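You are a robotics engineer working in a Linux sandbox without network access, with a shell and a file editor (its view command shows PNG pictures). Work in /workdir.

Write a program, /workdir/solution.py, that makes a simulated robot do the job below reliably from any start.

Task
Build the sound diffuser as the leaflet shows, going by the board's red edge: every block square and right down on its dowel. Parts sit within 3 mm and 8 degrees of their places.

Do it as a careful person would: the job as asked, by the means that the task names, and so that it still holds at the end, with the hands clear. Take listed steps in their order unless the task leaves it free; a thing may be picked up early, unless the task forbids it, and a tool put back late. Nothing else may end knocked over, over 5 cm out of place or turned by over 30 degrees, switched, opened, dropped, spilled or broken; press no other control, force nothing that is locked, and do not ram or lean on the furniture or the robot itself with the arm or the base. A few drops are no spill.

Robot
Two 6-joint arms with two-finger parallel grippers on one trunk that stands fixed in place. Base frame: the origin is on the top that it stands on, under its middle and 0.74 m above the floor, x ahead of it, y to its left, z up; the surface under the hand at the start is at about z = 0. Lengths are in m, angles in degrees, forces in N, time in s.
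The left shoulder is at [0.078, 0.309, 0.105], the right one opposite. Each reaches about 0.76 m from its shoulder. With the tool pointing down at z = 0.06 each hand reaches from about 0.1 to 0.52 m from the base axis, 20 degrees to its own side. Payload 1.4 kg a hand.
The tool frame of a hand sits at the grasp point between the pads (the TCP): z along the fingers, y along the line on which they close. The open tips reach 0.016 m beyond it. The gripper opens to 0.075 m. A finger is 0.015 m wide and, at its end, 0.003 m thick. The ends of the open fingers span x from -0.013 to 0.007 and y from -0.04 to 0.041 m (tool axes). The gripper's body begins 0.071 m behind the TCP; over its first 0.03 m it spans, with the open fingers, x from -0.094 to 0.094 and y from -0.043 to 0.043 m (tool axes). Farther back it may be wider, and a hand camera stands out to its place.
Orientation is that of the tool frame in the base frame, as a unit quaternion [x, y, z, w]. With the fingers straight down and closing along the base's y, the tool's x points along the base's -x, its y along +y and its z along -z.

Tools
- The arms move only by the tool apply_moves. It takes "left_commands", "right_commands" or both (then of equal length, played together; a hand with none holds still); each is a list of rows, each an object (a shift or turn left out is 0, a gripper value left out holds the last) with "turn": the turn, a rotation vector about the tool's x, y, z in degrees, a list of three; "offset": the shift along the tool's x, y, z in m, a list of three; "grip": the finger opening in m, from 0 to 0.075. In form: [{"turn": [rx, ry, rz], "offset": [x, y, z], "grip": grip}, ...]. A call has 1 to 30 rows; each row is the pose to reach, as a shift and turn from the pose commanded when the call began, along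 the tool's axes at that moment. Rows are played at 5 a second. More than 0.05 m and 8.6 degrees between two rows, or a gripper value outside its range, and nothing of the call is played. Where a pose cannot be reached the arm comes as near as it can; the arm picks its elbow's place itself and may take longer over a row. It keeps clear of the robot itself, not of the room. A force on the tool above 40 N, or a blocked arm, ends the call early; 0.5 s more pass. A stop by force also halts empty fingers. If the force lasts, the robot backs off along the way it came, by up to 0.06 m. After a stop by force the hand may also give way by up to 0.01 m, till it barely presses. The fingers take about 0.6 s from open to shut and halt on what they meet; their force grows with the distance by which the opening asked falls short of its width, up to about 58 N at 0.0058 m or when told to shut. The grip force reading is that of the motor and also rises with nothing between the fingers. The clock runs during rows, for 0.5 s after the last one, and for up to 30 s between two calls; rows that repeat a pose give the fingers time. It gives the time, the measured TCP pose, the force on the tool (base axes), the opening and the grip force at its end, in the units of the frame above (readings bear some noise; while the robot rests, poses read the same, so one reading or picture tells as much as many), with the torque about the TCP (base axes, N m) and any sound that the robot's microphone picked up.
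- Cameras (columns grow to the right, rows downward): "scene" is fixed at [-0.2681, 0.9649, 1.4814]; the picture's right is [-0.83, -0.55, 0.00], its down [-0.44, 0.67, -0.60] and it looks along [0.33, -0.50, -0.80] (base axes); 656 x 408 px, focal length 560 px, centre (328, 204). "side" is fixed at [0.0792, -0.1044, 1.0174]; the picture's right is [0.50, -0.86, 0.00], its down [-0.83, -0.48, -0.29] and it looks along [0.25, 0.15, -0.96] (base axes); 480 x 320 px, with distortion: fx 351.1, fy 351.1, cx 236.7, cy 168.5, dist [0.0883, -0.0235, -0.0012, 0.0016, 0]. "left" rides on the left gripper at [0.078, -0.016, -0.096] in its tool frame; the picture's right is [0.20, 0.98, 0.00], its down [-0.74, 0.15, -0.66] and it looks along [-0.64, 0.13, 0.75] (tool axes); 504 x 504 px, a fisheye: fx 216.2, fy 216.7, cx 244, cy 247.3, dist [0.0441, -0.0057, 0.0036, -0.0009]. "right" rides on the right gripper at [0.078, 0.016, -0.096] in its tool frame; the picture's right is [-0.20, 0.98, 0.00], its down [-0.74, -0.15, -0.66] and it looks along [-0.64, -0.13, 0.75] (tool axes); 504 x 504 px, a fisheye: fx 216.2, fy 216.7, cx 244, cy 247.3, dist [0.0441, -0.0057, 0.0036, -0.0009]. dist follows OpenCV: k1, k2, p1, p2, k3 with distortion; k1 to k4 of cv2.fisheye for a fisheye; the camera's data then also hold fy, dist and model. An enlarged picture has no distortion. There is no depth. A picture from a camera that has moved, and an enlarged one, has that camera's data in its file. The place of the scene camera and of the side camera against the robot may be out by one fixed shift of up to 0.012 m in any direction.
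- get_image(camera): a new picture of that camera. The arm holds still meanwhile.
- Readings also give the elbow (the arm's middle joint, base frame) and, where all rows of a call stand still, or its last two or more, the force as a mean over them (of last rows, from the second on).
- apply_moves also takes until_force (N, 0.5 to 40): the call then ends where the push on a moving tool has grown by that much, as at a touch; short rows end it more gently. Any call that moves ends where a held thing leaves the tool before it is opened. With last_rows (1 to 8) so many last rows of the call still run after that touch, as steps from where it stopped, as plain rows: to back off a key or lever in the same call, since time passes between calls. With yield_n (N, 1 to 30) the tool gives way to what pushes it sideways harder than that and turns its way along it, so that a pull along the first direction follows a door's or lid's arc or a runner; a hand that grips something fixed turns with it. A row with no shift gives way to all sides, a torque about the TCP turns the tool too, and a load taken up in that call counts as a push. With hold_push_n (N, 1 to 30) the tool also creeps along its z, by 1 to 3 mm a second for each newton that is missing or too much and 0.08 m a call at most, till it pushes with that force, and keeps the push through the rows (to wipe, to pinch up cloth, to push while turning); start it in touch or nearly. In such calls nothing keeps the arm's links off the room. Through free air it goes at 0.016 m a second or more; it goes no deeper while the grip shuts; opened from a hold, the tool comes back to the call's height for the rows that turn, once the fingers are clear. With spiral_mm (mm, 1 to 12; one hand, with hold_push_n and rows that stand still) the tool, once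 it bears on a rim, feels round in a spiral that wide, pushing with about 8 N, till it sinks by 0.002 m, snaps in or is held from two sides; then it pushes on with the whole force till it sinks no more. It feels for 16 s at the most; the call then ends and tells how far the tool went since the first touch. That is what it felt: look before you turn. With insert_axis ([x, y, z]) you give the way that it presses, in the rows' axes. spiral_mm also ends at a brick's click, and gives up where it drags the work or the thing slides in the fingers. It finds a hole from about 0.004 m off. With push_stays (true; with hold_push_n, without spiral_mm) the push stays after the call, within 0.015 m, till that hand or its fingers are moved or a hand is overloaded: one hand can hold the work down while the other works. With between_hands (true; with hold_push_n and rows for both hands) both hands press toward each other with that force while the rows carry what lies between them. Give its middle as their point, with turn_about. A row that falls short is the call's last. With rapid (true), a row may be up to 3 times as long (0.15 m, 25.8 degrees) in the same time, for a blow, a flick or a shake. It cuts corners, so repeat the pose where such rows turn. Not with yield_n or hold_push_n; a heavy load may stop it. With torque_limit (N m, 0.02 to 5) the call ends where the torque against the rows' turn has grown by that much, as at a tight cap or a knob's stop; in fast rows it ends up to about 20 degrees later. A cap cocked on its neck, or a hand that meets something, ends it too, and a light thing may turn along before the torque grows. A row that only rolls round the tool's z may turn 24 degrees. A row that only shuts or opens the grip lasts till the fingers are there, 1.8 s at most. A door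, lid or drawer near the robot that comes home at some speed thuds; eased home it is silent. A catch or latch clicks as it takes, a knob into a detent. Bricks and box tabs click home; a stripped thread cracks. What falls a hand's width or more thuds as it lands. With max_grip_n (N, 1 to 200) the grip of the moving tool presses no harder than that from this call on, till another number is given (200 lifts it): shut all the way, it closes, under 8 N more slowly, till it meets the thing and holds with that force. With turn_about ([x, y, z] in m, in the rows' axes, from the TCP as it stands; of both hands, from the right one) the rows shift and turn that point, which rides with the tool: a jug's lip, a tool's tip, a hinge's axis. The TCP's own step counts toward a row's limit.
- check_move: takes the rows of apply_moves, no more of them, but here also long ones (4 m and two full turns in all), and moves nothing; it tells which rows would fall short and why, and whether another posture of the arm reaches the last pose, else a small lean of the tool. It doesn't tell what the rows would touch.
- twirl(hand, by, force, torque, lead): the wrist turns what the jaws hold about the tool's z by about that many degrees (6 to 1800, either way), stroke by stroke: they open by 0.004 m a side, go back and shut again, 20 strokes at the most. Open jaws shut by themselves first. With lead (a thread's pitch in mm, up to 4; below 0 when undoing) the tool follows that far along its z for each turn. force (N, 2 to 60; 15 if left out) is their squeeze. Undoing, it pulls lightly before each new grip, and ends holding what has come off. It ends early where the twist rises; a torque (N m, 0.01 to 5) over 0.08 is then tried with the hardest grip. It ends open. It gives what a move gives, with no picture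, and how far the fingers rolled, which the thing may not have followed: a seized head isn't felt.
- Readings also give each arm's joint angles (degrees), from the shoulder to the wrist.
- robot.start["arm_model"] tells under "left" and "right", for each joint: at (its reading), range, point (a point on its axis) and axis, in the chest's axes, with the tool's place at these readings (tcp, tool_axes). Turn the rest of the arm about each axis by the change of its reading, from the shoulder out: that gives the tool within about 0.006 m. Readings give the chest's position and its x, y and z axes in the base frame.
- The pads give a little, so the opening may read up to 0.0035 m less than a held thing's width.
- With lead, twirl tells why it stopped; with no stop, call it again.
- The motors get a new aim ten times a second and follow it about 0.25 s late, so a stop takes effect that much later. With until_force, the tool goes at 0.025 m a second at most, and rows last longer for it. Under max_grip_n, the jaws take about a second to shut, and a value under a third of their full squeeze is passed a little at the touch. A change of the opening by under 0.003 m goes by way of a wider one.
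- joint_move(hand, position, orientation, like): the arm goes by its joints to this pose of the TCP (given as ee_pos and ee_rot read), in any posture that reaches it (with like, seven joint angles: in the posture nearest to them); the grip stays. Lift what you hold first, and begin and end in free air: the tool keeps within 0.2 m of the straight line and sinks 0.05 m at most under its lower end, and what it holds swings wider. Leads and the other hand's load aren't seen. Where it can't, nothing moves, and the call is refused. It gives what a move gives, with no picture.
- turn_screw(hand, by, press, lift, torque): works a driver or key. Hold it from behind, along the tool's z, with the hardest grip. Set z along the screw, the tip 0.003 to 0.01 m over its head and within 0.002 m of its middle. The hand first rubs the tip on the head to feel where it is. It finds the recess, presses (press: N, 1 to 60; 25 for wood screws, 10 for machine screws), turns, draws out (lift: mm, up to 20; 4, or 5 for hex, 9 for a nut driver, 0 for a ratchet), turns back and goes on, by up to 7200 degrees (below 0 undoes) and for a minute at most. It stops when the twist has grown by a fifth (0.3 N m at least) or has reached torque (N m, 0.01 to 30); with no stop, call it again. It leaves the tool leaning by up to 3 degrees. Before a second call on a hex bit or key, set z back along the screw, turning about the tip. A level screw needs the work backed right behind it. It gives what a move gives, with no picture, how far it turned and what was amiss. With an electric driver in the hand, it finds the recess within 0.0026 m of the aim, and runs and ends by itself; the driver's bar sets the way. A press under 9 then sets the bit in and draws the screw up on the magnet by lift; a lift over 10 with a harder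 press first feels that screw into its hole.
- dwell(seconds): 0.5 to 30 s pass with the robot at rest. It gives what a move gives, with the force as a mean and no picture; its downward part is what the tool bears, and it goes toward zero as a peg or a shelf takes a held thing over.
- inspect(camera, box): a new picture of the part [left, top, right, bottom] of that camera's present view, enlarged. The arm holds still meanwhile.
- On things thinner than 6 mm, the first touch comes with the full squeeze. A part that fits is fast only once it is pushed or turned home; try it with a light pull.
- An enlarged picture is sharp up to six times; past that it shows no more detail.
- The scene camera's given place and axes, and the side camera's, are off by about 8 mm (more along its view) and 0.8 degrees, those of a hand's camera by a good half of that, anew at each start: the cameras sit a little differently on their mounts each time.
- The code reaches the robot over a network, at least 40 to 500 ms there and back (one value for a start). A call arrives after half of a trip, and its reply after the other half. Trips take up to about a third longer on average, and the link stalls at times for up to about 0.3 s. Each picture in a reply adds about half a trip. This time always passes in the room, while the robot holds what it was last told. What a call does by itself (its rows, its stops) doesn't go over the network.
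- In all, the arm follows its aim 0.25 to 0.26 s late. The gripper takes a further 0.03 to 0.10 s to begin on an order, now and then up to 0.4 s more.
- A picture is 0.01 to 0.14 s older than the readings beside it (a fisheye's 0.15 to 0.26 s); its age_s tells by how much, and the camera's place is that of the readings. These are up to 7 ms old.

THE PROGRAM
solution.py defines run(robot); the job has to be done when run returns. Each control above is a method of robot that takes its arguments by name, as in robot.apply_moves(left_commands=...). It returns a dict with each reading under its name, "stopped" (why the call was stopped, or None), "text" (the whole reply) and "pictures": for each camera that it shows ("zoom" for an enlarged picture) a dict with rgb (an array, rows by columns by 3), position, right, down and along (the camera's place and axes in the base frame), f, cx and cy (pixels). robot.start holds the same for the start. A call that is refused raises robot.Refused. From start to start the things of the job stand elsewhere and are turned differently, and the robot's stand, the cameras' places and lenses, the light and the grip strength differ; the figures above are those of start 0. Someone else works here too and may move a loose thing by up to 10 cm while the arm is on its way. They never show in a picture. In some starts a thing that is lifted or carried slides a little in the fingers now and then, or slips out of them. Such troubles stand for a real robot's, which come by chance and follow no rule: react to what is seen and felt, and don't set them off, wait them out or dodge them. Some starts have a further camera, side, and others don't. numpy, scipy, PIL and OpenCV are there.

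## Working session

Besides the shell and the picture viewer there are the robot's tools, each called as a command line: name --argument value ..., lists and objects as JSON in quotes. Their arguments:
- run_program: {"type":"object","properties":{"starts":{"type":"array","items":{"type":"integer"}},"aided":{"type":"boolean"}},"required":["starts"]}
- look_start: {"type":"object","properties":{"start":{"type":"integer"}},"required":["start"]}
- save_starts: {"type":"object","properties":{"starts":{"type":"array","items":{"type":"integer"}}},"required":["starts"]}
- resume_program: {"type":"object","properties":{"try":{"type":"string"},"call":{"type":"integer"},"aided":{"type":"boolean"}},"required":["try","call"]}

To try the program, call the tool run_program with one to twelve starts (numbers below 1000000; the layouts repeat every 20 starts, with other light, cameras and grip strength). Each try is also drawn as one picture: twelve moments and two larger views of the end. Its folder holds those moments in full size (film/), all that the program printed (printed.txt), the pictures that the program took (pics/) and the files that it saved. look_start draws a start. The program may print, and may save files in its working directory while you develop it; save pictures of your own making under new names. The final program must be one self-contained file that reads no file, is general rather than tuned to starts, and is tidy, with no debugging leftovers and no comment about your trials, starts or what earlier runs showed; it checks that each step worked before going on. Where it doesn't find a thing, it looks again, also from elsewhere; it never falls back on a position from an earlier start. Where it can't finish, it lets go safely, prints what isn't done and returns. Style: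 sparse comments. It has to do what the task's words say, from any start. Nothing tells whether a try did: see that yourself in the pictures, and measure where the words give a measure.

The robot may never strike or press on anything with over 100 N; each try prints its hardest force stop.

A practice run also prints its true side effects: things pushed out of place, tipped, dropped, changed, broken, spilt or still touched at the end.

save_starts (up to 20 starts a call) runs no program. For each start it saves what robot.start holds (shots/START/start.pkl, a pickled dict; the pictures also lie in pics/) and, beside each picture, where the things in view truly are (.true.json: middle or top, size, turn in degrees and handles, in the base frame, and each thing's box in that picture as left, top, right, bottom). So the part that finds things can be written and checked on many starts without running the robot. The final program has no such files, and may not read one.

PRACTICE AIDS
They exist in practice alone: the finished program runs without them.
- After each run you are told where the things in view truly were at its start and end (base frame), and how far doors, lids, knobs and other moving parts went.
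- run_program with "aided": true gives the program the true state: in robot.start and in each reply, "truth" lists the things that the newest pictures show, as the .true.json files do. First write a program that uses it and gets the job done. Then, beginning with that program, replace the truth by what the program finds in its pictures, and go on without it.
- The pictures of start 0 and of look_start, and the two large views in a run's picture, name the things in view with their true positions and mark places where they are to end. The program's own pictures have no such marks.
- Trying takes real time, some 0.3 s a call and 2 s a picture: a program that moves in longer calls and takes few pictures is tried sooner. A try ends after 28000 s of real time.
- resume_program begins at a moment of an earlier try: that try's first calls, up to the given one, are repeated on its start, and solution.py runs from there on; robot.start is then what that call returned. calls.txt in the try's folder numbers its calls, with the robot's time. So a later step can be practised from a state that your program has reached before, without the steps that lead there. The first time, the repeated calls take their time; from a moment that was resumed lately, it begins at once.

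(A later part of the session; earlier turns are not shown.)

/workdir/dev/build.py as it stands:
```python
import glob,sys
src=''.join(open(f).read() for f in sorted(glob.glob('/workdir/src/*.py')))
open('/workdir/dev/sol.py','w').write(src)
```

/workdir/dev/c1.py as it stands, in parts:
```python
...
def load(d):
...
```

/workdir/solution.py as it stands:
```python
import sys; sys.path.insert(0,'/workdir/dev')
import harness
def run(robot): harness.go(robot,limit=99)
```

```bash
cd /workdir && cat src/5_job.py
```

```text
# ---------------------------------------------------------------- choosing moves

APPROACH = 0.032
HOVER = 0.028
RELEASE = 0.05
TILTS = np.array([-24, -19, -11, -2, 6, 14, 20, 25, 30, 38]) * DEG
# Tilts of the hand at which a block is taken, and by how much it is then tipped over.
TIPS = np.array([(-42, 90), (-38, 90), (48, -90), (52, -90)]) * DEG
QUARTERS = np.arange(4) * np.pi / 2
# Shifts at which a block is offered to its dowel, one after another.
PROBES = np.array([(0, 0), (-1.8, 0), (1.8, 0), (0, 1.8), (0, -1.8), (-3.2, 0), (3.2, 0)]) * 1e-3
SPOTS = grid((0.15, -0.34), (0.46, 0.65), 0.02, 0.002).reshape(-1, 3)

# The pads' depth under the upper face, their shift toward an end, the open fingers' play, and how good all that is.
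Grip = namedtuple("Grip", "depth shift play worth")
SEATING_GRIPS = [Grip(0.022, 0, 0.018, 1.0), Grip(0.011, 0, 0.018, 0.8), Grip(0.011, 0, 0.01, 0.5)]
ANY_GRIPS = [Grip(depth, shift, play, worth - 0.1 * abs(shift)) for shift in (0, -1, 1)
             for depth, play, worth in ((0.014, 0.018, 1.0), (0.007, 0.016, 0.7), (0.002, 0.009, 0.4))]
# The block sits in the tool's frame at hold; goal is its pose at the end, on cell or, with none, on the table.
Move = namedtuple("Move", "merit arm block side tilt grip hold goal cell")


def touching(cell, other):
    return np.abs(np.subtract(cell, other)).max() == 1


def alike(A, B):
    return norm((A - B)[:3, 3]) < 0.02 and abs(wrap(heading_of(A) - heading_of(B))) < 30 * DEG


def hold_for(block, side, tilt, grip):
    """A block's pose in the frame of a hand that grips it from above."""
    S = block.resting_frame() @ rot_z(side)
    length, _, height = block.half @ np.abs(S)
    point = (grip.shift * min(length - 0.008, 0.03), 0, max(height - grip.depth, 0.004))
    return pose(p=PAD) @ inv(pose(S) @ tool_pose(point, 0, tilt))


def opening_for(move):
    return grip_width(move.block, move.hold) + move.grip.play


def can_carry(move, things):
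    start, end = (raised(T, 0.021) @ inv(move.hold) for T in (move.block.T, move.goal))
    return move.arm.route(move.arm.joints_for(start), end, things, SIDE, Box(move.hold, move.block.half)) is not None


def set_down(kind, R, spot):
    """A block, turned about as R says, as it would rest on a spot."""
    block = Block(kind, pose(R))
    S = block.resting_frame()
    block.T = pose(rot_z(yaw_of(R @ S)) @ S.T, spot + [0, 0, np.abs(S[:, 2]) @ block.half])
    return block


def both(merit, other):
    return 0.9 * min(merit, other) + 0.1 * merit * other


def by_merit(moves):
    return sorted(moves, key=lambda move: -move.merit)


def best_move(moves, least):
    return max((move for move in moves if move and move.merit > least), key=lambda move: move.merit, default=None)


class Planner(Scene):
    def __init__(self, robot):
        super().__init__(robot)
        self.missed_grasps, self.missed_seats = [], []

    def seat(self, cell, yaw):
        """The pose of a block on this cell, square to the board and nearest to the yaw."""
        middle = apply(self.board, CELLS[cell] + [0, 0, HEIGHTS[self.plan[cell]] / 2])
        return pose(rot_z(yaw + wrap(yaw_of(self.board) - yaw, np.pi / 2)), middle)

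    def rim(self, cell):
        """How high above the board the things round a cell reach."""
        return max([DOWEL] + [HEIGHTS[block.kind] for other, block in self.placed().items() if touching(cell, other)])

    @staticmethod
    def merit(arm, T, opening, rise, things):
        """How good a tool pose and the straight way up from it are: up to 1, and below 0 if they won't do."""
        ends = []
        for dz in (0, rise):
            ends.append(arm.joints_for(raised(T, dz)))
            if joint_margin(ends[-1]) < 3 * DEG:
                return -1.0
        gap = arm.clearances(np.linspace(*ends, 4), opening, things).min()
        askew = abs(wrap(heading_of(T) - arm.bearing(T[:3, 3]))) / np.pi
        ease = 1 - 0.3 * askew - 0.25 * np.tanh(2 * abs(tilt_of(T) - 20 * DEG))
        return min(min(map(joint_margin, ends)) / (14 * DEG), gap / 0.004, 1) * ease

    def grasps(self, block, things, tilts=TILTS, grips=ANY_GRIPS):
        """The grasps on a block that will do, as moves with no goal."""
        neighbours = [thing for thing in things if isinstance(thing, Block) and thing.distance(block.middle) < 0.15]
        found = []
        for arm, tilt, side, grip in itertools.product(self.arms, tilts, QUARTERS, grips):
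            move = Move(0, arm, block, side, tilt, grip, hold_for(block, side, tilt, grip), None, None)
            T, opening = block.T @ inv(move.hold), opening_for(move)
            merit = self.merit(arm, T, opening, grip.depth + 0.04, things) if opening < WIDE_OPEN else 0
            if merit > 0:
                eye = (raised(T, grip.depth + APPROACH) @ arm.mount)[:3, 3]
                hidden = np.any([box.entry(eye, block.lattice() - eye, 0) < 1 for box in neighbours], 0).mean()
                misses = sum(other is arm and alike(T, missed) for other, missed in self.missed_grasps)
                found.append(move._replace(merit=merit * grip.worth * (1 - 0.5 * hidden) * 0.6 ** misses))
        return found

    def seatings(self, kind, things):
        """For each arm, tilt and grip, the best way to set a block of this kind on a cell: (merit, tool pose, cell)."""
        strays = [thing for thing in things if thing in self.loose()]
        ways, later = {}, {}
        cells = [cell for cell in self.open_cells() if self.plan[cell] == kind]
        for cell in cells:
            block = Block(kind, self.seat(cell, 0))
            if any(stray.gap([Box(block.T, (*block.half[:2], 0.3))]) < 0.001 for stray in strays):
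                continue
            ways[cell] = []
            for arm, tilt, grip, side in itertools.product(self.arms, TILTS, SEATING_GRIPS, QUARTERS):
                T = block.T @ inv(hold_for(block, side, tilt, grip))
                merit = self.merit(arm, raised(T, -0.001), RELEASE + 0.004, self.rim(cell) + 0.012, things)
                ways[cell] += [(merit, (arm, tilt, grip), T)] * int(merit > 0)
            crowd = things + [Block(kind, self.seat(other, 0)) for other in cells if touching(cell, other)]
            later[cell] = max([self.merit(how[0], T, RELEASE + 0.004, HEIGHTS[kind] + 0.011, crowd) + 0.01 * merit
                               for merit, how, T in sorted(ways[cell], key=lambda way: -way[0])[:18]], default=1)
        best = {}
        for cell in ways:
            # A cell waits for a neighbour that would be hard to reach over it.
            waits = any(touching(cell, other) and later[other] < min(later[cell], 0.4) for other in ways)
            for merit, how, T in ways[cell]:
                merit *= (0.15 if waits else 1) * 0.6 ** self.missed_seats.count((*how[:2], cell))
                if merit > best.get(how, (0,))[0]:
                    best[how] = (merit, T, cell)
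        return best

    def to_cell(self, block, seatings, things):
        moves = []
        for move in self.grasps(block, things, grips=SEATING_GRIPS) if block.upright() else ():
            if (move.arm, move.tilt, move.grip) in seatings:
                merit, T, cell = seatings[move.arm, move.tilt, move.grip]
                moves.append(move._replace(merit=both(merit, move.merit), goal=T @ move.hold, cell=cell))
        return best_move(moves, 0)

    def free_spots(self, things, near, count):
        """Bare places on the table or a tray, roomy and near the given point."""
        room = np.min([thing.distance(SPOTS + [0, 0, 0.005]) + 0.012 * (thing is self.clutter) for thing in things], 0)
        worth = np.where(room > 0.046, np.minimum(room, 0.08) - 0.15 * norm((SPOTS - near)[:, :2]), -np.inf)
        spots = []
        while len(spots) < count and np.isfinite(worth.max()):
            spots.append(SPOTS[worth.argmax()])
            worth[norm(SPOTS - spots[-1]) < 0.05] = -np.inf
        return spots

    def to_spots(self, move, tip, spots, things):
        """Ways to put a gripped block down, tipped over by that angle, best first."""
        pick = move.block.T @ inv(move.hold)
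        R = pick[:3, :3] @ rot_y(-tip) @ move.hold[:3, :3]
        moves = []
        for spot, turn in itertools.product(spots, np.arange(-100, 101, 25) * DEG):
            there = set_down(move.block.kind, rot_z(move.arm.bearing(spot) + turn - heading_of(pick)) @ R, spot)
            merit = self.merit(move.arm, there.T @ inv(move.hold), opening_for(move), 0.05, things)
            if merit > 0 and there.gap(things) > 0.001:
                moves.append(move._replace(merit=both(merit, move.merit), goal=there.T))
        return moves

    def easiest_grasp(self, block, things):
        return best_move(self.grasps(block, things, TILTS[5:], ANY_GRIPS[:1]), 0)

    def to_upright(self, block, spots, things):
        """The best move that tips a block a quarter turn nearer to upright."""
        moves = []
        for tilt, tip in TIPS:
            grasps = [move for move in self.grasps(block, things, [tilt])
                      if (block.T @ inv(move.hold))[2, :3] @ rot_y(-tip) @ move.hold[:3, 2] > block.T[2, 2] + 0.3]
            for move in by_merit(grasps)[:3]:
                moves += self.to_spots(move, tip, spots, things)
        return self.with_sequel(moves, things, lambda after: self.easiest_grasp(after, things))

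    def to_better_place(self, block, spots, things, next_move):
        """The best move that puts a block down where the next move is a good one."""
        grasps = {(move.arm, move.side, move.tilt > 0): move for move in by_merit(self.grasps(block, things))[::-1]}
        moves = [move for grasp in grasps.values() for move in self.to_spots(grasp, 0, spots, things)]
        return self.with_sequel(moves, things, next_move)

    @staticmethod
    def with_sequel(moves, things, next_move):
        """The best of these moves, each rated together with the move that would follow it."""
        best, tried = None, []
        for move in by_merit(moves):
            if len(tried) > 60 or (best and best.merit > min(move.merit, 0.65 - 0.015 * len(tried))):
                break
            if all(np.abs(move.goal - goal).max() > 0.25 or norm((move.goal - goal)[:3, 3]) > 0.01 for goal in tried):
                tried.append(move.goal)
                after = can_carry(move, things) and next_move(Block(move.block.kind, move.goal))
                best = best_move([best, after and move._replace(merit=min(move.merit, after.merit - 0.1))], 0)
        return best

    def choose(self):
        """The next move: fallen blocks are set upright first, then the shortest kind goes on."""
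        kind = min(self.plan[cell] for cell in self.open_cells())
        astray = [block for block in self.loose() if not block.upright() or block.gap([self.board_box(0.3)]) < 0]
        due = sorted((block for block in self.loose() if block.kind == kind and block not in astray),
                     key=lambda block: block.middle[1])
        seatings = self.seatings(kind, self.obstacles())

        @functools.cache
        def direct(block):
            things = self.obstacles(block)
            if not block.upright():
                return self.to_upright(block, self.free_spots(things, block.middle, 6), things)
            if block.kind == kind:
                return self.to_cell(block, self.seatings(kind, things) if block in astray else seatings, things)
            return None

        @functools.cache
        def by_a_spot(block):
            things = self.obstacles(block)
            spots = self.free_spots(things, np.array([0.25, 0.0, 0]), 6)
            if not block.upright():
                return self.to_better_place(block, spots + self.free_spots(things, block.middle, 4), things,
                                            lambda after: self.to_upright(after, [after.middle * [1, 1, 0]], things))
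            if block.kind == kind and block not in astray:
                return self.to_better_place(block, spots, things, lambda after: self.to_cell(after, seatings, things))
            return aside(block)

        @functools.cache
        def aside(block, wanted=None):
            things, elbow_room = self.obstacles(block), [Post(wanted.middle, 0.09, 0.1)] if wanted else []
            spots = self.free_spots(self.obstacles() + elbow_room, block.middle, 6)
            return self.to_better_place(block, spots, things, lambda after: self.easiest_grasp(after, things))

        @functools.cache
        def freeing(block):
            """The best move that takes a neighbour out of the way."""
            def ease(without=None):
                things = [thing for thing in self.obstacles(block) if thing is not without]
                return max((move.merit for move in self.grasps(block, things)), default=0)

            now = ease()
            return best_move([aside(other, block) for other in self.loose()
                              if other is not block and block.gap([other]) < 0.08 and ease(other) > now + 0.15], 0)

        for blocks, least in itertools.product((astray, due), (0.45, 0.28, 0.13, 0)):
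            for way, block in itertools.product((direct, by_a_spot, freeing)[:2 if least > 0.4 else 3], blocks):
                if best_move([way(block)], least):
                    return way(block)
        raise Trouble(f"no {NAMES[kind]} block can be {'reached' if due or astray else 'found'}")


# ---------------------------------------------------------------- doing them

class Job(Planner):
    def __init__(self, robot):
        super().__init__(robot)
        self.lost_at = []

    def pick(self, move):
        arm, block = move.arm, move.block
        self.use(arm)
        arm.travel(raised(block.T @ inv(move.hold), move.grip.depth + APPROACH), self.obstacles(), opening_for(move))
        view = arm.look()
        if not self.sight_block(view, block):
            self.blocks.remove(block)
            self.lost_at.append(block.middle)
            raise Trouble("a block is not where it was")
        gone = self.forget_absent([view], 0.25)
        if gone:
            self.lost_at += [other.middle for other in gone]
            raise Trouble("a block beside it has been moved")
        if self.find_hole([view], block):
            raise Trouble("a block is the other way round")
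        T = block.T @ inv(move.hold)
        arm.settle(raised(T, move.grip.depth + 0.016), PAD, move.grip.play / 5)
        arm.move(T, step=0.007)
        if arm.T[2, 3] > T[2, 3] + 0.007:
            raise Trouble("the fingers met something")
        arm.settle(T, PAD, 0.0015, 2)
        hold = inv(arm.T) @ block.T
        arm.grip(0.0)
        print("    gripped", arm.opening, (to_twist(inv(T) @ arm.T) * MM_DEG).round(1))  # DBG
        if abs(arm.opening - grip_width(block, move.hold) + 0.0012) > 0.0015:
            arm.grip(opening_for(move))
            raise Trouble("the grip missed")
        # The pads square the block and centre it; only its place and turn in their plane remain.
        arm.load, arm.hold = block, from_twist(to_twist(hold @ inv(move.hold)) * [1, 0, 1, 0, 1, 0]) @ move.hold
        hemmed = [other.top() - block.bottom() for other in self.resting() if block.gap([other]) < 0.008]
        if arm.rise(max([0.014] + hemmed) + 0.006) or not arm.holds():
            raise Trouble("the block did not come up")

    def sight(self, arm):
        if not arm.holds():
            raise Trouble("the block slipped out")
        view = arm.look()
        if not self.sight_board(view):
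            raise Trouble("the board is not where it was")
        if not self.sight_load(view):
            raise Trouble("the block is not seen in the fingers")

    def place(self, move):
        arm, block, cell = move.arm, move.block, move.cell
        foot, rim, yaw = np.array([0, 0, -block.half[2]]), self.rim(cell), yaw_of(move.goal)

        def above(height, shift=(0, 0)):
            return pose(p=rot_z(heading_of(arm.T)) @ [*shift, height]) @ self.seat(cell, yaw) @ inv(arm.hold)

        def offset():
            return apply(arm.T @ arm.hold, foot) - apply(self.board, CELLS[cell])

        def show(label):  # DBG
            print("    %-8s" % label, (offset() * 1e3).round(1), (to_twist(inv(self.seat(cell, yaw)) @ arm.T @ arm.hold)[3:] / DEG).round(1), arm.force)  # DBG

        def lower(force):
            """Between the neighbours, down to the dowel's top."""
            arm.settle(above(rim + 0.004), apply(arm.hold, foot), 0.0015)
            show("rim")  # DBG
            arm.feel(above(DOWEL + 0.005), 0.005, force)
            show("between")  # DBG
            self.sight(arm)
            return offset()[2] < DOWEL + 0.009 and norm(offset()[:2]) < 0.006

        def thread(shift, force):
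            arm.settle(above(DOWEL + 0.004, shift), apply(arm.hold, foot), 0.001)
            show("dowel")  # DBG
            if arm.feel(above(-0.004, shift), 0.0035, force) and offset()[2] < 0.007 and arm.holds():
                show("touch")  # DBG
                arm.line(above(-0.004, shift), step=0.003, free=False)
            show("home")  # DBG
            if not arm.holds():
                raise Trouble("the block slipped out")
            return offset()[2] < 0.003

        for attempt in range(5):
            if attempt and offset()[2] < rim + 0.01:
                arm.rise(rim + 0.015 - offset()[2])
            hover = arm.within_reach(above(rim + HOVER))
            if hover is None:
                raise Trouble("the block cannot be set on as it is held")
            arm.travel(arm.model(hover), self.obstacles())
            self.sight(arm)
            show("hover")  # DBG
            if self.merit(arm, above(0), RELEASE, rim + 0.005, self.obstacles()) < -0.3:
                raise Trouble("the block cannot be set on as it is held")
            force = 7 + 4 * attempt
            if norm(offset()[:2]) > 0.03 or not lower(force):
                continue
            if any(thread(shift, force) for shift in PROBES[:1 + 2 * attempt]):
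                break
        else:
            self.missed_seats += [(arm, move.tilt, cell)] * 2
            raise Trouble("the block would not go on its dowel")
        arm.grip(RELEASE)
        arm.load = None
        self.count_as_placed(block, cell, self.seat(cell, yaw))
        arm.rise(move.grip.depth + 0.025)
        view = arm.look()
        if not self.sight_board(view, block) or not self.check_seat(view, block):
            raise Trouble("a block does not sit right")

    def count_as_placed(self, block, cell, T):
        block.cell, block.T, block.on_board = cell, T, inv(self.board) @ T

    def check_seat(self, view, block):
        """Whether a block sits square and right down; if not, it counts as loose again."""
        cov = spread((0.7, 0.7, 3), (0.3, 0.3, 5))
        fit = fit_block([view], block.kind, block.T, cov, self.resting(block), (8, 4, 2))
        seat = self.seat(block.cell, yaw_of(fit.T))
        off = to_twist(inv(seat) @ fit.T)
        print("    placed %.2f/%d" % (fit.support, fit.count), (off * MM_DEG).round(1))  # DBG
        if fit.support < 0.6:
            self.blocks.remove(block)
            self.lost_at.append(block.middle)
            return False
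        if norm(off[:3]) > 0.0035 or abs(off[5]) > 5 * DEG:
            block.cell, block.T = None, fit.T
            return False
        self.count_as_placed(block, block.cell, seat @ from_twist(off * [0.5, 0.5, 0, 0, 0, 1]))
        return True

    def put_down(self, move):
        arm, block = move.arm, move.block
        arm.travel(raised(move.goal, 0.022) @ inv(arm.hold), self.obstacles())
        if not arm.holds():
            raise Trouble("the block slipped out")
        self.sight_load(arm.look())
        for force in (8, 14):
            arm.feel(raised(move.goal, -0.006) @ inv(arm.hold), 0.0035, force)
            if (arm.T @ arm.hold - move.goal)[2, 3] < 0.004:
                break
        print("    down", ((arm.T @ arm.hold - move.goal)[:3, 3] * 1e3).round(1), arm.force)  # DBG
        block.T = pose(move.goal[:3, :3], (arm.T @ arm.hold)[:3, 3] + [0, 0, 0.001])
        arm.grip(opening_for(move))
        arm.load = None
        arm.rise(block.top() + 0.025 - apply(arm.T, PAD)[2])

    def perform(self, move):
        T = move.block.T @ inv(move.hold)  # DBG
        print(move.arm.hand, NAMES[move.block.kind], move.block.middle.round(3), round(heading_of(T) / DEG), round(tilt_of(T) / DEG), move.cell or move.goal[:3, 3].round(3), round(heading_of(move.goal @ inv(move.hold)) / DEG), round(tilt_of(move.goal @ inv(move.hold)) / DEG), "merit %.2f friction %.1f call" % (move.merit, move.arm.friction), move.arm.robot.n)  # DBG
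        try:
            self.pick(move)
        except Trouble:
            self.missed_grasps.append((move.arm, move.block.T @ inv(move.hold)))
            raise
        if move.cell:
            self.place(move)
        else:
            self.put_down(move)

    def let_go(self):
        """Takes the working hand up and, if it holds a block, puts that down on a free place."""
        arm = self.active
        if arm.load and not arm.holds():
            self.blocks.remove(arm.load)
            self.lost_at.append(arm.T[:3, 3])
            arm.load = None
        if not arm.load and arm.opening < 0.045:
            arm.grip(0.05)
        arm.rise(max(0.03, 0.16 - arm.T[2, 3]))
        if arm.load:
            arm.load.T, things = arm.T @ arm.hold, self.obstacles()
            held = Move(1.0, arm, arm.load, None, None, ANY_GRIPS[0], arm.hold, None, None)
            move = best_move(self.to_spots(held, 0, self.free_spots(things, arm.T[:3, 3], 10), things), 0)
            if not move:
                raise Trouble("there is no place to put the block down")
            self.put_down(move)

    def inspect_board(self, turns=(-25, 25)):
        """Looks the board over and checks each block on it in the view that shows it best."""
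        views = [view for view in self.look_round(self.board[:3, 3], turns) if self.sight_board(view)]
        if not views:
            raise Trouble("the board was not found again")
        for block, cell in itertools.product(self.loose(), self.open_cells()):
            seat = self.seat(cell, yaw_of(block.T))
            off = to_twist(inv(seat) @ block.T)
            if block.kind == self.plan[cell] and norm(off[:3]) < 0.005 and norm(off[3:]) < 6 * DEG:
                self.count_as_placed(block, cell, seat)
        for block in list(self.placed().values()):
            counts = [len(unhidden(view, box_marks(view, block.T, block.half, block.kind), self.resting(block), 0.002))
                      for view in views]
            if max(counts) >= 25:
                self.check_seat(views[np.argmax(counts)], block)

    def recover(self):
        self.let_go()
        points = [p * [1, 1, 0] for p in self.lost_at[::-1]] or [self.active.T[:3, 3] * [1, 1, 0]]
        if not self.missing():
            points += [block.middle for block in self.forget_absent(self.look_round(points[0]))]
        if self.board_box(1).distance(points[0]) < 0.05:
            for view in self.look_round(self.board[:3, 3], (0,)):
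                self.sight_board(view)
        around = [points[0] + 0.14 * rot_z(a)[:, 0] for a in QUARTERS]
        self.search(points + around + [np.array([0.3, y, 0]) for y in np.arange(0.6, -0.4, -0.18)])
        if self.board_box(1).distance(points[0]) < 0.05:
            self.inspect_board()
        self.lost_at = []

    def step(self, after_trouble):
        """Does the next thing and tells whether the diffuser stands finished."""
        if not self.clutter:
            self.survey()
        elif after_trouble or self.lost_at:
            self.recover()
        if self.open_cells():
            self.perform(self.choose())
            if len(self.placed()) >= LIMIT: return True  # DBG
            return False
        self.inspect_board()
        return not self.open_cells()

    def build(self):
        in_a_row = 0
        for _ in range(90):
            try:
                if self.step(in_a_row > 0):
                    return
                in_a_row = 0
            except FAILURES:
                print("  TROUBLE", repr(__import__("sys").exc_info()[1]), "call", self.arms[0].robot.n)  # DBG
                if not isinstance(__import__("sys").exc_info()[1], Trouble): print("CRASH", __import__("traceback").format_exc())  # DBG
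                in_a_row += 1
                if in_a_row > (6 if self.clutter else 2):
                    raise
        raise Trouble("too much went wrong")

    def finish(self):
        for _ in range(3):
            try:
                if self.clutter and self.open_cells():
                    self.let_go()
                if self.active:
                    self.park(self.active)
                return
            except FAILURES as failure:
                print(f"The hand is not clear yet: {failure}.")


def run(robot):
    job = Job(robot)
    try:
        job.build()
    except FAILURES as failure:
        print(f"Not done: {failure}. Dowels without their block (column, row from the red edge): {job.open_cells()}")
    job.finish()
```

```bash
cd /workdir && cat dev/h14.py; cat dev/audit.py; ls -la /tmp/cand.pkl /tmp/loads.pkl; nproc
```

```text
from st import *
import io,contextlib
from multiprocessing import Pool
D=pickle.load(open('/tmp/loads.pkl','rb'))
def one(i,show=False):
    d,n,k,h,s,pic,tr=D[i];job=pickle.loads(s);arm=[x for x in job.arms if x.hand==h][0];view=arm.adopt(View(pic,arm.balance))
    if job.board_box(1).distance(arm.T[:3,3])>0: return None
    h0=arm.hold
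    with contextlib.redirect_stdout(io.StringIO()) as o: job.sight_board(view);ok=job.sight_load(view)
    T=view.T@inv(arm.mount)@arm.hold
    if show:
        print(d,n,k,o.getvalue());c=view.project(T[:3,3]).astype(int)
        return draw(view,[unhidden(view,box_marks(view,P,arm.load.half,arm.load.kind),job.resting(),.002) for P in(T@inv(arm.hold)@h0,T)],box=(c[0]-55,c[1]-90,c[0]+55,c[1]+115),z=3,gain=1.8)
    B=[t for t in tr if 'board' in t['name']]
    if not B: return None
    B=pose(rot_z(B[0]['yaw']*DEG),np.array(B[0]['centre'])*[1,1,0]);W=job.board@inv(B)
    t=min((t for t in tr if 'block' in t['name']),key=lambda t:norm(apply(W,t['centre'])-T[:3,3]));e=(apply(W,t['centre'])-T[:3,3])@rot_z(heading_of(arm.T))*1e3
    if norm(e)>25: return None
    return (i,k,arm.load.kind,round(tilt_of(arm.T)/DEG),*e,t['tilt'],np.arccos(min(T[2,2],1))/DEG,ok)
if __name__=='__main__':
  if len(sys.argv)>1: save([one(int(i),True) for i in sys.argv[1:]],4)
  else:
    with Pool(2) as p: R=np.array([r for r in p.map(one,range(len(D)),8) if r])
    np.save('/tmp/R.npy',R);e=R[:,4:7];print(len(R),'mean',e.mean(0),'rms',np.sqrt((e**2).mean(0)).round(2).tolist(),'not ok',(R[:,9]==0).sum())
    for r in R[(norm(e[:,:2])>2.3)|(abs(e[:,2])>3)|(abs(R[:,7]-R[:,8])>2)]: print(D[int(r[0])][:2],r)
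import sys,glob,re,numpy as np
for f in [x for a in sys.argv[1:] for x in sorted(glob.glob('/workdir/runs/%s*/dbg.txt'%a))]:
    L=open(f).read().split('\n');num=lambda l:[float(x) for x in re.findall(r'-?\d+\.?\d*',l)]
    g=lambda k:np.array([num(l) for l in L if re.match(r'\s+%s +[\[\d]'%k,l)])
    b,ld,bl,p,h,dw=g('board'),g('load'),g('block'),g('placed'),g('home'),g('hover')
    mv=[float(re.search(r'merit (\S+)',l)[1]) for l in L if 'merit' in l]
    print(f.split('/')[-2],'moves',len(mv),'minmerit',min(mv),'hovers',len(dw),'threads',len(h),'| board',b[:,0].min(),np.abs(b[:,2:5]).max(),'again',sum('board again' in l for l in L),'| load',ld[:,0].min(),'again',sum('load again' in l for l in L),'| block',(bl[:,0]+bl[:,1]).min().round(2),np.abs(bl[:,3:]).max(),'| placed',p[:,0].min(),np.linalg.norm(p[:,2:5],axis=1).max().round(1),np.abs(p[:,7]).max(),'| home',np.linalg.norm(h[h[:,2]<3,:2],axis=1).max().round(1),'| stock',[int(num(l)[0]) for l in L if 'stock' in l])
-rw-r--r-- 1 agent agent    6391083 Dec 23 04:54 /tmp/cand.pkl
-rw-r--r-- 1 agent agent 1185896520 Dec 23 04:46 /tmp/loads.pkl
2
```

```bash
cd /workdir/dev && cat > h17.py <<'EOF'
import pickle,numpy as np,itertools
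M,C=pickle.load(open('/tmp/cand.pkl','rb'))
sup,cnt,sc,turn,sx,sz,rank,st,ex,ez,ep,tw,sh=np.moveaxis(C,2,0)
N=len(M);ix=np.arange(N)
def run(w=.7,tp=lambda t:.007*t,rp=lambda t:.005*t,top=8,margin=.04,cw=0,sp=0,trig=(.85,.7,3),show=False):
    r=(rank-rp(st))[:,1::2]
    keep=np.zeros_like(r,bool);np.put_along_axis(keep,np.argsort(-r,1)[:,:top],True,1)
    keep=np.c_[np.zeros(N,bool),np.repeat(keep,2,1)]
    frac=cnt/np.maximum(cnt,cnt[:,:1]).clip(1)
    W=(sup-.5)*(1-cw+cw*frac)+w*sc-tp(turn)-sp*np.hypot(sx,sz)
    b=np.where(keep,W,-9).argmax(1)
    t=(sup[:,0]<trig[0])|(tw[:,0]>trig[1])|(sh[:,0]>trig[2])
    b=np.where(t&(W[ix,b]>W[:,0]+margin),b,0)
    bad=(ex[ix,b]>2.0)|(ez[ix,b]>3)|(ep[ix,b]>2.5)
    vb=(ex[ix,b]>4)|(ez[ix,b]>5)|(ep[ix,b]>5)
    out=[(int(bad[M[:,3]==m].sum()),int(vb[M[:,3]==m].sum())) for m in range(4)]
    if show:
        for i in np.where(bad)[0]: print(M[i].round(0),b[i],C[i,b[i]].round(2),C[i,0,:3].round(2))
    return out
np.set_printoptions(suppress=True,linewidth=200)
if __name__=='__main__':
    print([(M[:,3]==m).sum() for m in range(4)])
    print('oracle',[int(((ex>2)|(ez>3)|(ep>2.5)).all(1)[M[:,3]==m].sum()) for m in range(4)])
    print('now',run())
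    res=[]
    TP={'lin7':lambda t:.007*t,'lin4':lambda t:.004*t,'log.03':lambda t:.03*np.log1p(t),'log.05':lambda t:.05*np.log1p(t),'log.04/2':lambda t:.04*np.log1p(t/2),'tanh.08/4':lambda t:.08*np.tanh(t/4),'tanh.12/6':lambda t:.12*np.tanh(t/6),'sqrt.025':lambda t:.025*np.sqrt(t),'sqrt.04':lambda t:.04*np.sqrt(t)}
    for w,tp,rp,top,mg,cw in itertools.product((.4,.7,1,1.5),TP,(0,.002,.005),(8,12),(0,.02,.04,.06),(0,1)):
        o=run(w,TP[tp],lambda t:rp*t,top,mg,cw)
        res.append((3*sum(o[0])+sum(o[1])+sum(o[2])*.7+sum(o[3])*.4,w,tp,rp,top,mg,cw,o))
    for r in sorted(res)[:25]: print(r)
EOF
python3 h17.py
```

```text
[np.int64(677), np.int64(220), np.int64(232), np.int64(225)]
oracle [1, 2, 9, 8]
now [(21, 11), (26, 4), (28, 14), (23, 15)]
(131.3, 0.4, 'tanh.12/6', 0, 12, 0, 1, [(15, 8), (20, 4), (24, 13), (19, 12)])
(133.1, 0.4, 'log.05', 0, 12, 0, 1, [(15, 8), (21, 4), (24, 13), (20, 13)])
(133.3, 0.4, 'tanh.12/6', 0, 12, 0.02, 1, [(15, 8), (22, 4), (24, 13), (19, 12)])
(134.4, 0.4, 'tanh.12/6', 0.002, 12, 0, 1, [(15, 8), (21, 4), (26, 14), (19, 12)])
(134.4, 0.4, 'tanh.12/6', 0.005, 12, 0, 1, [(15, 8), (21, 4), (26, 14), (19, 12)])
(134.5, 0.4, 'tanh.08/4', 0, 12, 0.04, 1, [(15, 8), (24, 4), (24, 13), (18, 11)])
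(134.5, 0.4, 'tanh.08/4', 0.002, 12, 0.04, 1, [(15, 8), (24, 4), (24, 13), (18, 11)])
(134.5, 0.4, 'tanh.08/4', 0.005, 12, 0.04, 1, [(15, 8), (24, 4), (24, 13), (18, 11)])
(135.1, 0.4, 'log.05', 0, 12, 0.02, 1, [(15, 8), (23, 4), (24, 13), (20, 13)])
(135.3, 0.4, 'tanh.12/6', 0, 12, 0.04, 1, [(15, 8), (24, 4), (24, 13), (19, 12)])
(135.5, 0.4, 'log.05', 0.002, 12, 0, 1, [(15, 8), (22, 4), (25, 14), (20, 13)])
(135.5, 0.4, 'log.05', 0.005, 12, 0, 1, [(15, 8), (22, 4), (25, 14), (20, 13)])
(136.0, 0.4, 'tanh.12/6', 0.005, 8, 0, 1, [(15, 8), (21, 4), (26, 14), (21, 14)])
(136.2, 0.4, 'tanh.08/4', 0, 12, 0.06, 1, [(15, 8), (25, 4), (25, 13), (18, 11)])
(136.3, 0.7, 'tanh.12/6', 0, 12, 0.06, 1, [(15, 8), (25, 4), (24, 13), (19, 12)])
(136.4, 0.4, 'tanh.12/6', 0.002, 12, 0.02, 1, [(15, 8), (23, 4), (26, 14), (19, 12)])
(136.4, 0.4, 'tanh.12/6', 0.005, 12, 0.02, 1, [(15, 8), (23, 4), (26, 14), (19, 12)])
(136.9, 0.4, 'sqrt.04', 0, 12, 0.04, 1, [(15, 8), (24, 4), (24, 13), (21, 14)])
(136.9, 0.4, 'tanh.08/4', 0.005, 8, 0.04, 1, [(15, 8), (24, 4), (24, 13), (21, 14)])
(137.0, 0.4, 'tanh.12/6', 0, 12, 0.06, 1, [(15, 8), (25, 4), (25, 13), (19, 12)])
(137.2, 0.4, 'tanh.08/4', 0.002, 12, 0.06, 1, [(15, 8), (26, 4), (25, 13), (18, 11)])
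(137.2, 0.4, 'tanh.08/4', 0.005, 12, 0.06, 1, [(15, 8), (26, 4), (25, 13), (18, 11)])
(137.3, 0.7, 'tanh.12/6', 0.002, 12, 0.06, 1, [(15, 8), (26, 4), (24, 13), (19, 12)])
(137.3, 0.7, 'tanh.12/6', 0.005, 12, 0.06, 1, [(15, 8), (26, 4), (24, 13), (19, 12)])
(137.4, 0.4, 'tanh.12/6', 0.002, 12, 0.04, 1, [(15, 8), (24, 4), (26, 14), (19, 12)])
```

```bash
cd /workdir/dev && python3 - <<'EOF' | cut -c1-200
from h17 import *
import io,contextlib
with contextlib.redirect_stdout(io.StringIO()) as o: run(.5,lambda t:.12*np.tanh(t/6),lambda t:.002*t,12,.02,1,show=True)
for l in o.getvalue().split('\n'):
    if l and l.split(']')[0].split()[-2]=='0.': print(l)
EOF
```

```text
[99.  1.  3.  0. 37.] 24 [ 1.   80.    0.61  1.31  0.06 -4.43  0.56  0.    3.6   3.96  1.74  1.3   1.92] [ 0.81 81.    0.42]
[278.   1.   2.   0.  20.] 28 [  1.    51.     0.65   1.18   1.33 -17.7    0.47   6.     1.95  17.13   0.94   4.86   3.67] [ 0.46 54.    0.34]
[279.   2.   2.   0.  22.] 21 [  0.99  39.     0.62   1.04   1.38 -16.19   0.56   3.     0.49  16.16   1.03   4.03   3.98] [ 0.46 39.    0.3 ]
[280.   1.   2.   0.  20.] 26 [  1.    55.     0.62   1.43   2.06 -19.09   0.58   3.     0.36  18.29   1.53   1.58   1.08] [ 0.41 53.    0.28]
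[281.   2.   2.   0.  22.] 21 [  0.98  44.     0.58   0.22  -0.49 -17.5    0.54   3.     0.41  17.5    0.11   2.89   0.25] [ 0.54 54.    0.41]
[317.   1.   3.   0.  30.] 24 [ 0.99 79.    0.62  0.51  1.15 -4.24  0.61  0.    2.72  3.84  0.65  0.51  1.76] [ 0.82 80.    0.58]
[318.   2.   3.   0.  29.] 24 [ 0.97 72.    0.68  0.65  1.31 -3.83  0.61  0.    2.41  3.83  0.62  0.62  1.87] [ 0.82 80.    0.6 ]
[481.   1.   2.   0.  20.] 25 [  0.93  63.     0.62   0.97   1.25 -11.64   0.47   3.     1.78  11.56   0.88   3.94   2.84] [ 0.5  65.    0.37]
[482.   2.   2.   0.  19.] 23 [  0.95  37.     0.57   0.46  -0.38 -10.96   0.53   0.     0.12  10.96   0.46   0.46   0.24] [ 0.56 41.    0.2 ]
[517.   1.   2.   0.  37.] 25 [  0.99  69.     0.65   0.37   1.43 -15.32   0.61   3.     1.51  15.08   0.02   3.01   1.61] [ 0.57 88.    0.25]
[518.   2.   2.   0.  42.] 21 [  0.93  36.     0.65   1.     2.74 -15.55   0.5    3.     3.89  15.53   0.99   2.01   6.01] [ 0.43 66.    0.33]
[529.   1.   3.   0.  37.] 23 [ 1.   72.    0.51  1.15  0.61 -4.45  0.47  0.    3.15  3.12  1.    1.14  3.65] [ 0.83 72.    0.39]
[530.   2.   3.   0.  37.] 24 [ 1.   50.    0.59  1.18  1.78 -3.23  0.52  0.    3.87  3.22  1.12  1.12  3.16] [ 0.64 51.    0.46]
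[594.   2.   2.   0.  38.] 22 [ 1.   12.    0.57  2.51  0.38 11.14  0.49  3.    2.96 11.2   2.51  0.49  1.2 ] [ 0.61 39.    0.49]
[604.   2.   3.   0.  38.] 0 [ 1.   58.    0.56  0.33 -2.52  0.13  1.    0.    2.97  0.13  0.14  0.26  2.77] [ 1.   58.    0.56]
[723.   1.   3.   0.  38.] 26 [ 0.96 84.    0.56  2.14  1.18  1.98  0.5   3.    2.48  2.02  2.17  0.88  1.77] [ 0.85 82.    0.47]
```

```bash
cd /workdir/dev && sed -i "s|^sup,cnt|k=~np.isin(M[:,0],[99,100,278,279,280,281,317,318,481,482,517,518,529,530]);M,C=M[k],C[k]\nsup,cnt|" h17.py && python3 h17.py | head -16 && python3 - <<'EOF' | cut -c1-200
from h17 import *
import io,contextlib
for a in ((),(.5,lambda t:.12*np.tanh(t/6),lambda t:.002*t,12,.02,1)):
  with contextlib.redirect_stdout(io.StringIO()) as o: r=run(*a,show=True)
  print(r)
  for l in o.getvalue().split('\n'):
    if l and l.split(']')[0].split()[-2]=='0.': print(l)
for sp in (0,.002,.004,.008): print(sp,run(.5,lambda t:.12*np.tanh(t/6),lambda t:.002*t,12,.01,1,sp))
for tr in ((.85,.7,3),(.9,.7,3),(.93,.5,2),(1.1,0,0)): print(tr,run(.5,lambda t:.12*np.tanh(t/6),lambda t:.002*t,12,.01,1,0,tr))
EOF
```

```text
[np.int64(664), np.int64(217), np.int64(228), np.int64(219)]
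oracle [1, 1, 5, 2]
now [(8, 3), (23, 3), (24, 11), (17, 10)]
(55.4, 0.4, 'tanh.12/6', 0, 12, 0, 1, [(2, 0), (17, 3), (20, 10), (13, 8)])
(57.2, 0.4, 'log.05', 0, 12, 0, 1, [(2, 0), (18, 3), (20, 10), (14, 9)])
(57.4, 0.4, 'tanh.12/6', 0, 12, 0.02, 1, [(2, 0), (19, 3), (20, 10), (13, 8)])
(58.2, 0.4, 'tanh.12/6', 0.002, 8, 0, 1, [(2, 0), (18, 3), (21, 11), (14, 8)])
(58.49999999999999, 0.4, 'tanh.12/6', 0.002, 12, 0, 1, [(2, 0), (18, 3), (22, 11), (13, 8)])
(58.49999999999999, 0.4, 'tanh.12/6', 0.005, 12, 0, 1, [(2, 0), (18, 3), (22, 11), (13, 8)])
(58.6, 0.4, 'tanh.08/4', 0, 12, 0.04, 1, [(2, 0), (21, 3), (20, 10), (12, 7)])
(58.6, 0.4, 'tanh.08/4', 0.002, 12, 0.04, 1, [(2, 0), (21, 3), (20, 10), (12, 7)])
(58.6, 0.4, 'tanh.08/4', 0.005, 12, 0.04, 1, [(2, 0), (21, 3), (20, 10), (12, 7)])
(59.2, 0.4, 'log.05', 0, 12, 0.02, 1, [(2, 0), (20, 3), (20, 10), (14, 9)])
(59.4, 0.4, 'tanh.12/6', 0, 12, 0.04, 1, [(2, 0), (21, 3), (20, 10), (13, 8)])
(59.6, 0.4, 'log.05', 0.002, 12, 0, 1, [(2, 0), (19, 3), (21, 11), (14, 9)])
(59.6, 0.4, 'log.05', 0.005, 12, 0, 1, [(2, 0), (19, 3), (21, 11), (14, 9)])
[(8, 3), (23, 3), (24, 11), (17, 10)]
[204.   1.   2.   0.  38.] 32 [ 0.92 61.    0.51  5.44  3.15  0.99  0.53 12.    3.43  1.75  5.34  6.57  0.5 ] [ 0.81 85.    0.55]
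[322.   2.   3.   0.  37.] 29 [ 0.89 57.    0.49  3.1   0.94  1.13  0.47  9.    4.18  1.31  3.09  5.91  9.74] [ 0.82 55.    0.41]
[379.   2.   0.   0.  20.] 17 [ 0.87 53.    0.48  8.64 -1.02  0.79  0.5   9.    1.41  1.03  8.64  0.36  1.29] [ 0.76 56.    0.45]
[594.   2.   2.   0.  38.] 26 [ 1.   11.    0.59  3.24  2.37  0.96  0.57  3.    1.03  1.05  3.24  0.24  2.14] [ 0.61 39.    0.49]
[604.   2.   3.   0.  38.] 0 [ 1.   58.    0.56  0.33 -2.52  0.13  1.    0.    2.97  0.13  0.14  0.26  2.77] [ 1.   58.    0.56]
[711.   1.   2.   0.  38.] 26 [ 0.92 60.    0.63  3.64  0.52  1.45  0.56  3.    2.56  0.69  3.68  0.64  1.3 ] [ 0.83 70.    0.53]
[723.   1.   3.   0.  38.] 28 [ 0.97 62.    0.55  2.49  1.73  1.97  0.47  6.    2.51  2.03  2.52  3.53  2.02] [ 0.85 82.    0.47]
[752.   2.   2.   0.  38.] 28 [ 1.   20.    0.58  4.2   1.89  1.24  0.63  6.    3.13  1.44  4.2   1.8   1.22] [ 0.81 47.    0.56]
[(3, 1), (19, 3), (21, 11), (13, 8)]
[594.   2.   2.   0.  38.] 22 [ 1.   12.    0.57  2.51  0.38 11.14  0.49  3.    2.96 11.2   2.51  0.49  1.2 ] [ 0.61 39.    0.49]
[604.   2.   3.   0.  38.] 0 [ 1.   58.    0.56  0.33 -2.52  0.13  1.    0.    2.97  0.13  0.14  0.26  2.77] [ 1.   58.    0.56]
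[723.   1.   3.   0.  38.] 26 [ 0.96 84.    0.56  2.14  1.18  1.98  0.5   3.    2.48  2.02  2.17  0.88  1.77] [ 0.85 82.    0.47]
0 [(3, 1), (18, 3), (21, 11), (13, 8)]
0.002 [(2, 0), (17, 3), (21, 11), (13, 8)]
0.004 [(2, 0), (17, 3), (21, 11), (13, 8)]
0.008 [(2, 0), (17, 3), (21, 11), (11, 6)]
(0.85, 0.7, 3) [(3, 1), (18, 3), (21, 11), (13, 8)]
(0.9, 0.7, 3) [(4, 2), (15, 2), (18, 10), (12, 8)]
(0.93, 0.5, 2) [(6, 2), (15, 2), (16, 7), (12, 8)]
(1.1, 0, 0) [(6, 2), (14, 2), (15, 6), (12, 8)]
```

```bash
cd /workdir/dev && python3 - <<'EOF' | cut -c1-200
from h17 import *
import io,contextlib,re
with contextlib.redirect_stdout(io.StringIO()) as o: r=run(.4,lambda t:.12*np.tanh(t/6),lambda t:0*t,10,.0,1,.003,(.87,.7,3),show=True)
print(r)
for l in o.getvalue().split('\n'):
    if l:
        v=[float(x) for x in re.findall(r'-?\d+\.?\d*',l)]
        if v[14]>4 or v[15]>5 or v[16]>5: print(l)
EOF
```

```text
[(2, 0), (15, 3), (19, 10), (13, 8)]
[104.   2.   3.   3.  38.] 15 [ 0.88 68.    0.51 12.72  1.02  7.03  0.54 12.    2.07  5.89  1.55  0.72  0.75] [ 0.63 54.    0.44]
[128.   2.   2.   3.  38.] 26 [ 0.97 47.    0.59  1.62  3.05  1.51  0.53  3.    4.24  1.52  5.43  1.38  0.78] [ 0.77 45.    0.39]
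[138.   2.   3.   1.  38.] 28 [ 0.86 58.    0.45  4.11  1.56 -4.18  0.43  6.    4.18  1.2   4.83  1.9   1.06] [ 0.74 59.    0.33]
[181.   2.   3.   2.  38.] 0 [ 1.   18.    0.12  0.21 -0.2   0.    1.    0.    0.55 14.18  0.83  0.2   0.22] [ 1.   18.    0.12]
[217.   2.   3.   2.  38.] 21 [ 1.   44.    0.51  3.76 -0.87 -8.25  0.56  3.    6.31  2.61  4.37  0.75  2.26] [ 0.72 38.    0.29]
[251.   2.   3.   3.  38.] 31 [ 0.89 71.    0.64 15.96  2.89 -0.77  0.58 12.    6.06  2.08  5.    3.96  1.78] [ 0.57 77.    0.4 ]
[253.   2.   3.   2.  38.] 23 [ 0.9  58.    0.56  0.13 -0.09 -3.17  0.53  0.    5.83  2.88  4.4   0.12  1.64] [ 0.78 58.    0.5 ]
[274.   1.   2.   2.  38.] 0 [ 0.92 53.    0.28  0.11 -0.9   0.77  1.    0.    1.02  9.38  2.69  0.11  1.23] [ 0.92 53.    0.28]
[283.   2.   3.   2.  38.] 30 [  0.97  59.     0.55   6.56   5.66 -12.32   0.47   9.     4.94   1.83   4.46   2.44   0.32] [ 0.66 61.    0.32]
[292.   2.   3.   2.  30.] 29 [ 1.   38.    0.47  5.72 -5.28 -3.3   0.54  9.    4.06  0.73  0.86  3.29  7.82] [ 0.44 40.    0.24]
[320.   2.   3.   3.  38.] 38 [ 0.94 67.    0.49 17.72  1.95  2.73  0.49 21.    4.59  1.9   4.26  3.29  1.63] [ 0.57 64.    0.37]
[379.   2.   0.   2.  20.] 2 [ 0.87 53.    0.48  0.81 -0.12  0.35  1.    0.    1.34  1.06  8.58  0.81  0.37] [ 0.83 53.    0.49]
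[414.   2.   3.   1.  30.] 0 [ 0.89 53.    0.45  0.12  0.37 -1.92  1.    0.    4.82  1.05  3.76  0.1   1.97] [ 0.89 53.    0.45]
[443.   2.   2.   3.   6.] 1 [ 0.97 36.    0.62  4.45  0.84  1.58  1.    0.    9.86  1.62 11.65  4.45  2.66] [ 0.53 38.    0.31]
[457.   2.   3.   2.  38.] 0 [ 0.92 33.    0.3   0.41 -0.1   0.01  1.    0.    7.87  3.82  5.46  0.4   0.85] [ 0.92 33.    0.3 ]
[503.   1.   0.   3. -24.] 24 [ 0.91 36.    0.46  0.24  0.22  6.2   0.45  0.    5.66  2.89 15.1   0.24  0.44] [ 0.84 36.    0.4 ]
[581.   1.   0.   3.  14.] 25 [ 0.95 55.    0.52  3.48 -6.39 10.76  0.47  3.    5.43  7.75  4.14  0.47  5.64] [ 0.76 54.    0.49]
[594.   2.   2.   1.  38.] 29 [ 1.   25.    0.39  7.49  1.23 -2.57  0.55  9.    4.86  2.2   7.18  1.51  3.14] [ 0.62 40.    0.44]
[676.   2.   2.   2.  20.] 0 [ 0.91 50.    0.43  0.21  0.47 -1.75  1.    0.    2.25 11.38  4.8   0.16  1.81] [ 0.91 50.    0.43]
[712.   2.   2.   2.  42.] 32 [ 1.   22.    0.52 11.86 -0.01 -9.89  0.51 12.    3.45  0.22  5.7   0.14  0.35] [ 0.29 35.    0.12]
[764.   2.   3.   3.  30.] 1 [ 0.76 42.    0.53  2.79  7.2   2.08  1.    0.   14.25  2.73 13.34  2.78  8.86] [ 0.58 49.    0.39]
```

```bash
cd /workdir/dev && sed -i 's/t=(sup\[:,0\]<trig\[0\])/t=(sup[:,0]+(trig[0]>.99)*w*sc[:,0]<trig[0])/' h17.py && python3 - <<'EOF' | cut -c1-200
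from h17 import *
for t in (.85,.87,1.03,1.05,1.08,1.1,1.12):
  print(t,run(.4,lambda t:.12*np.tanh(t/6),lambda t:0*t,10,.0,1,.003,(t,.7,3)), ((sup[:,0]+(t>.99)*.4*sc[:,0]<t)[M[:,3]==0]).sum())
EOF
cat ed.py; cat mk.sh; cat final.py
```

```text
0.85 [(2, 0), (16, 3), (21, 11), (13, 8)] 26
0.87 [(2, 0), (15, 3), (19, 10), (13, 8)] 33
1.03 [(1, 0), (17, 3), (20, 9), (14, 9)] 18
1.05 [(2, 0), (14, 3), (20, 8), (13, 8)] 24
1.08 [(2, 0), (13, 2), (19, 8), (12, 8)] 31
1.1 [(2, 0), (13, 2), (19, 8), (12, 8)] 38
1.12 [(2, 0), (13, 2), (19, 8), (12, 8)] 51
def sub(p,*pairs):
    p='/workdir/src/'+[f for f in __import__('os').listdir('/workdir/src') if f.startswith(str(p))][0];s=open(p).read()
    for a,b in zip(pairs[::2],pairs[1::2]):
        if isinstance(a,tuple):
            assert s.count(a[0])==1,(s.count(a[0]),a[0]);i=s.index(a[0]);j=s.index(a[1],i+1) if a[1] else len(s);s=s[:i]+b+s[j:]
        else:
            assert s.count(a)==1,(s.count(a),a);s=s.replace(a,b)
    open(p,'w').write(s)
#!/bin/bash
# usage: mk.sh "limit=2"
cd /workdir && python3 dev/build.py && cat > solution.py <<F
import sys; sys.path.insert(0,'/workdir/dev')
import harness
def run(robot): harness.go(robot,$1)
F
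python3 -m pyflakes dev/sol.py 2>/dev/null || python3 -c "import sys;sys.path.insert(0,'/workdir/dev');import sol"
import glob,re,subprocess
src=''.join(open(f).read() for f in sorted(glob.glob('/workdir/src/*.py')))
src='\n'.join(l for l in src.split('\n') if not l.rstrip().endswith('# DBG'))
src=re.sub(r'\n{4,}','\n\n\n',src)
src=re.sub(r'\n{3,}(?= )','\n\n',src)
open('/workdir/solution.py','w').write(src.rstrip()+'\n')
compile(src,'s','exec')
print(len(src.split('\n')),'lines; long:',[i+1 for i,l in enumerate(src.split('\n')) if len(l)>120])
```

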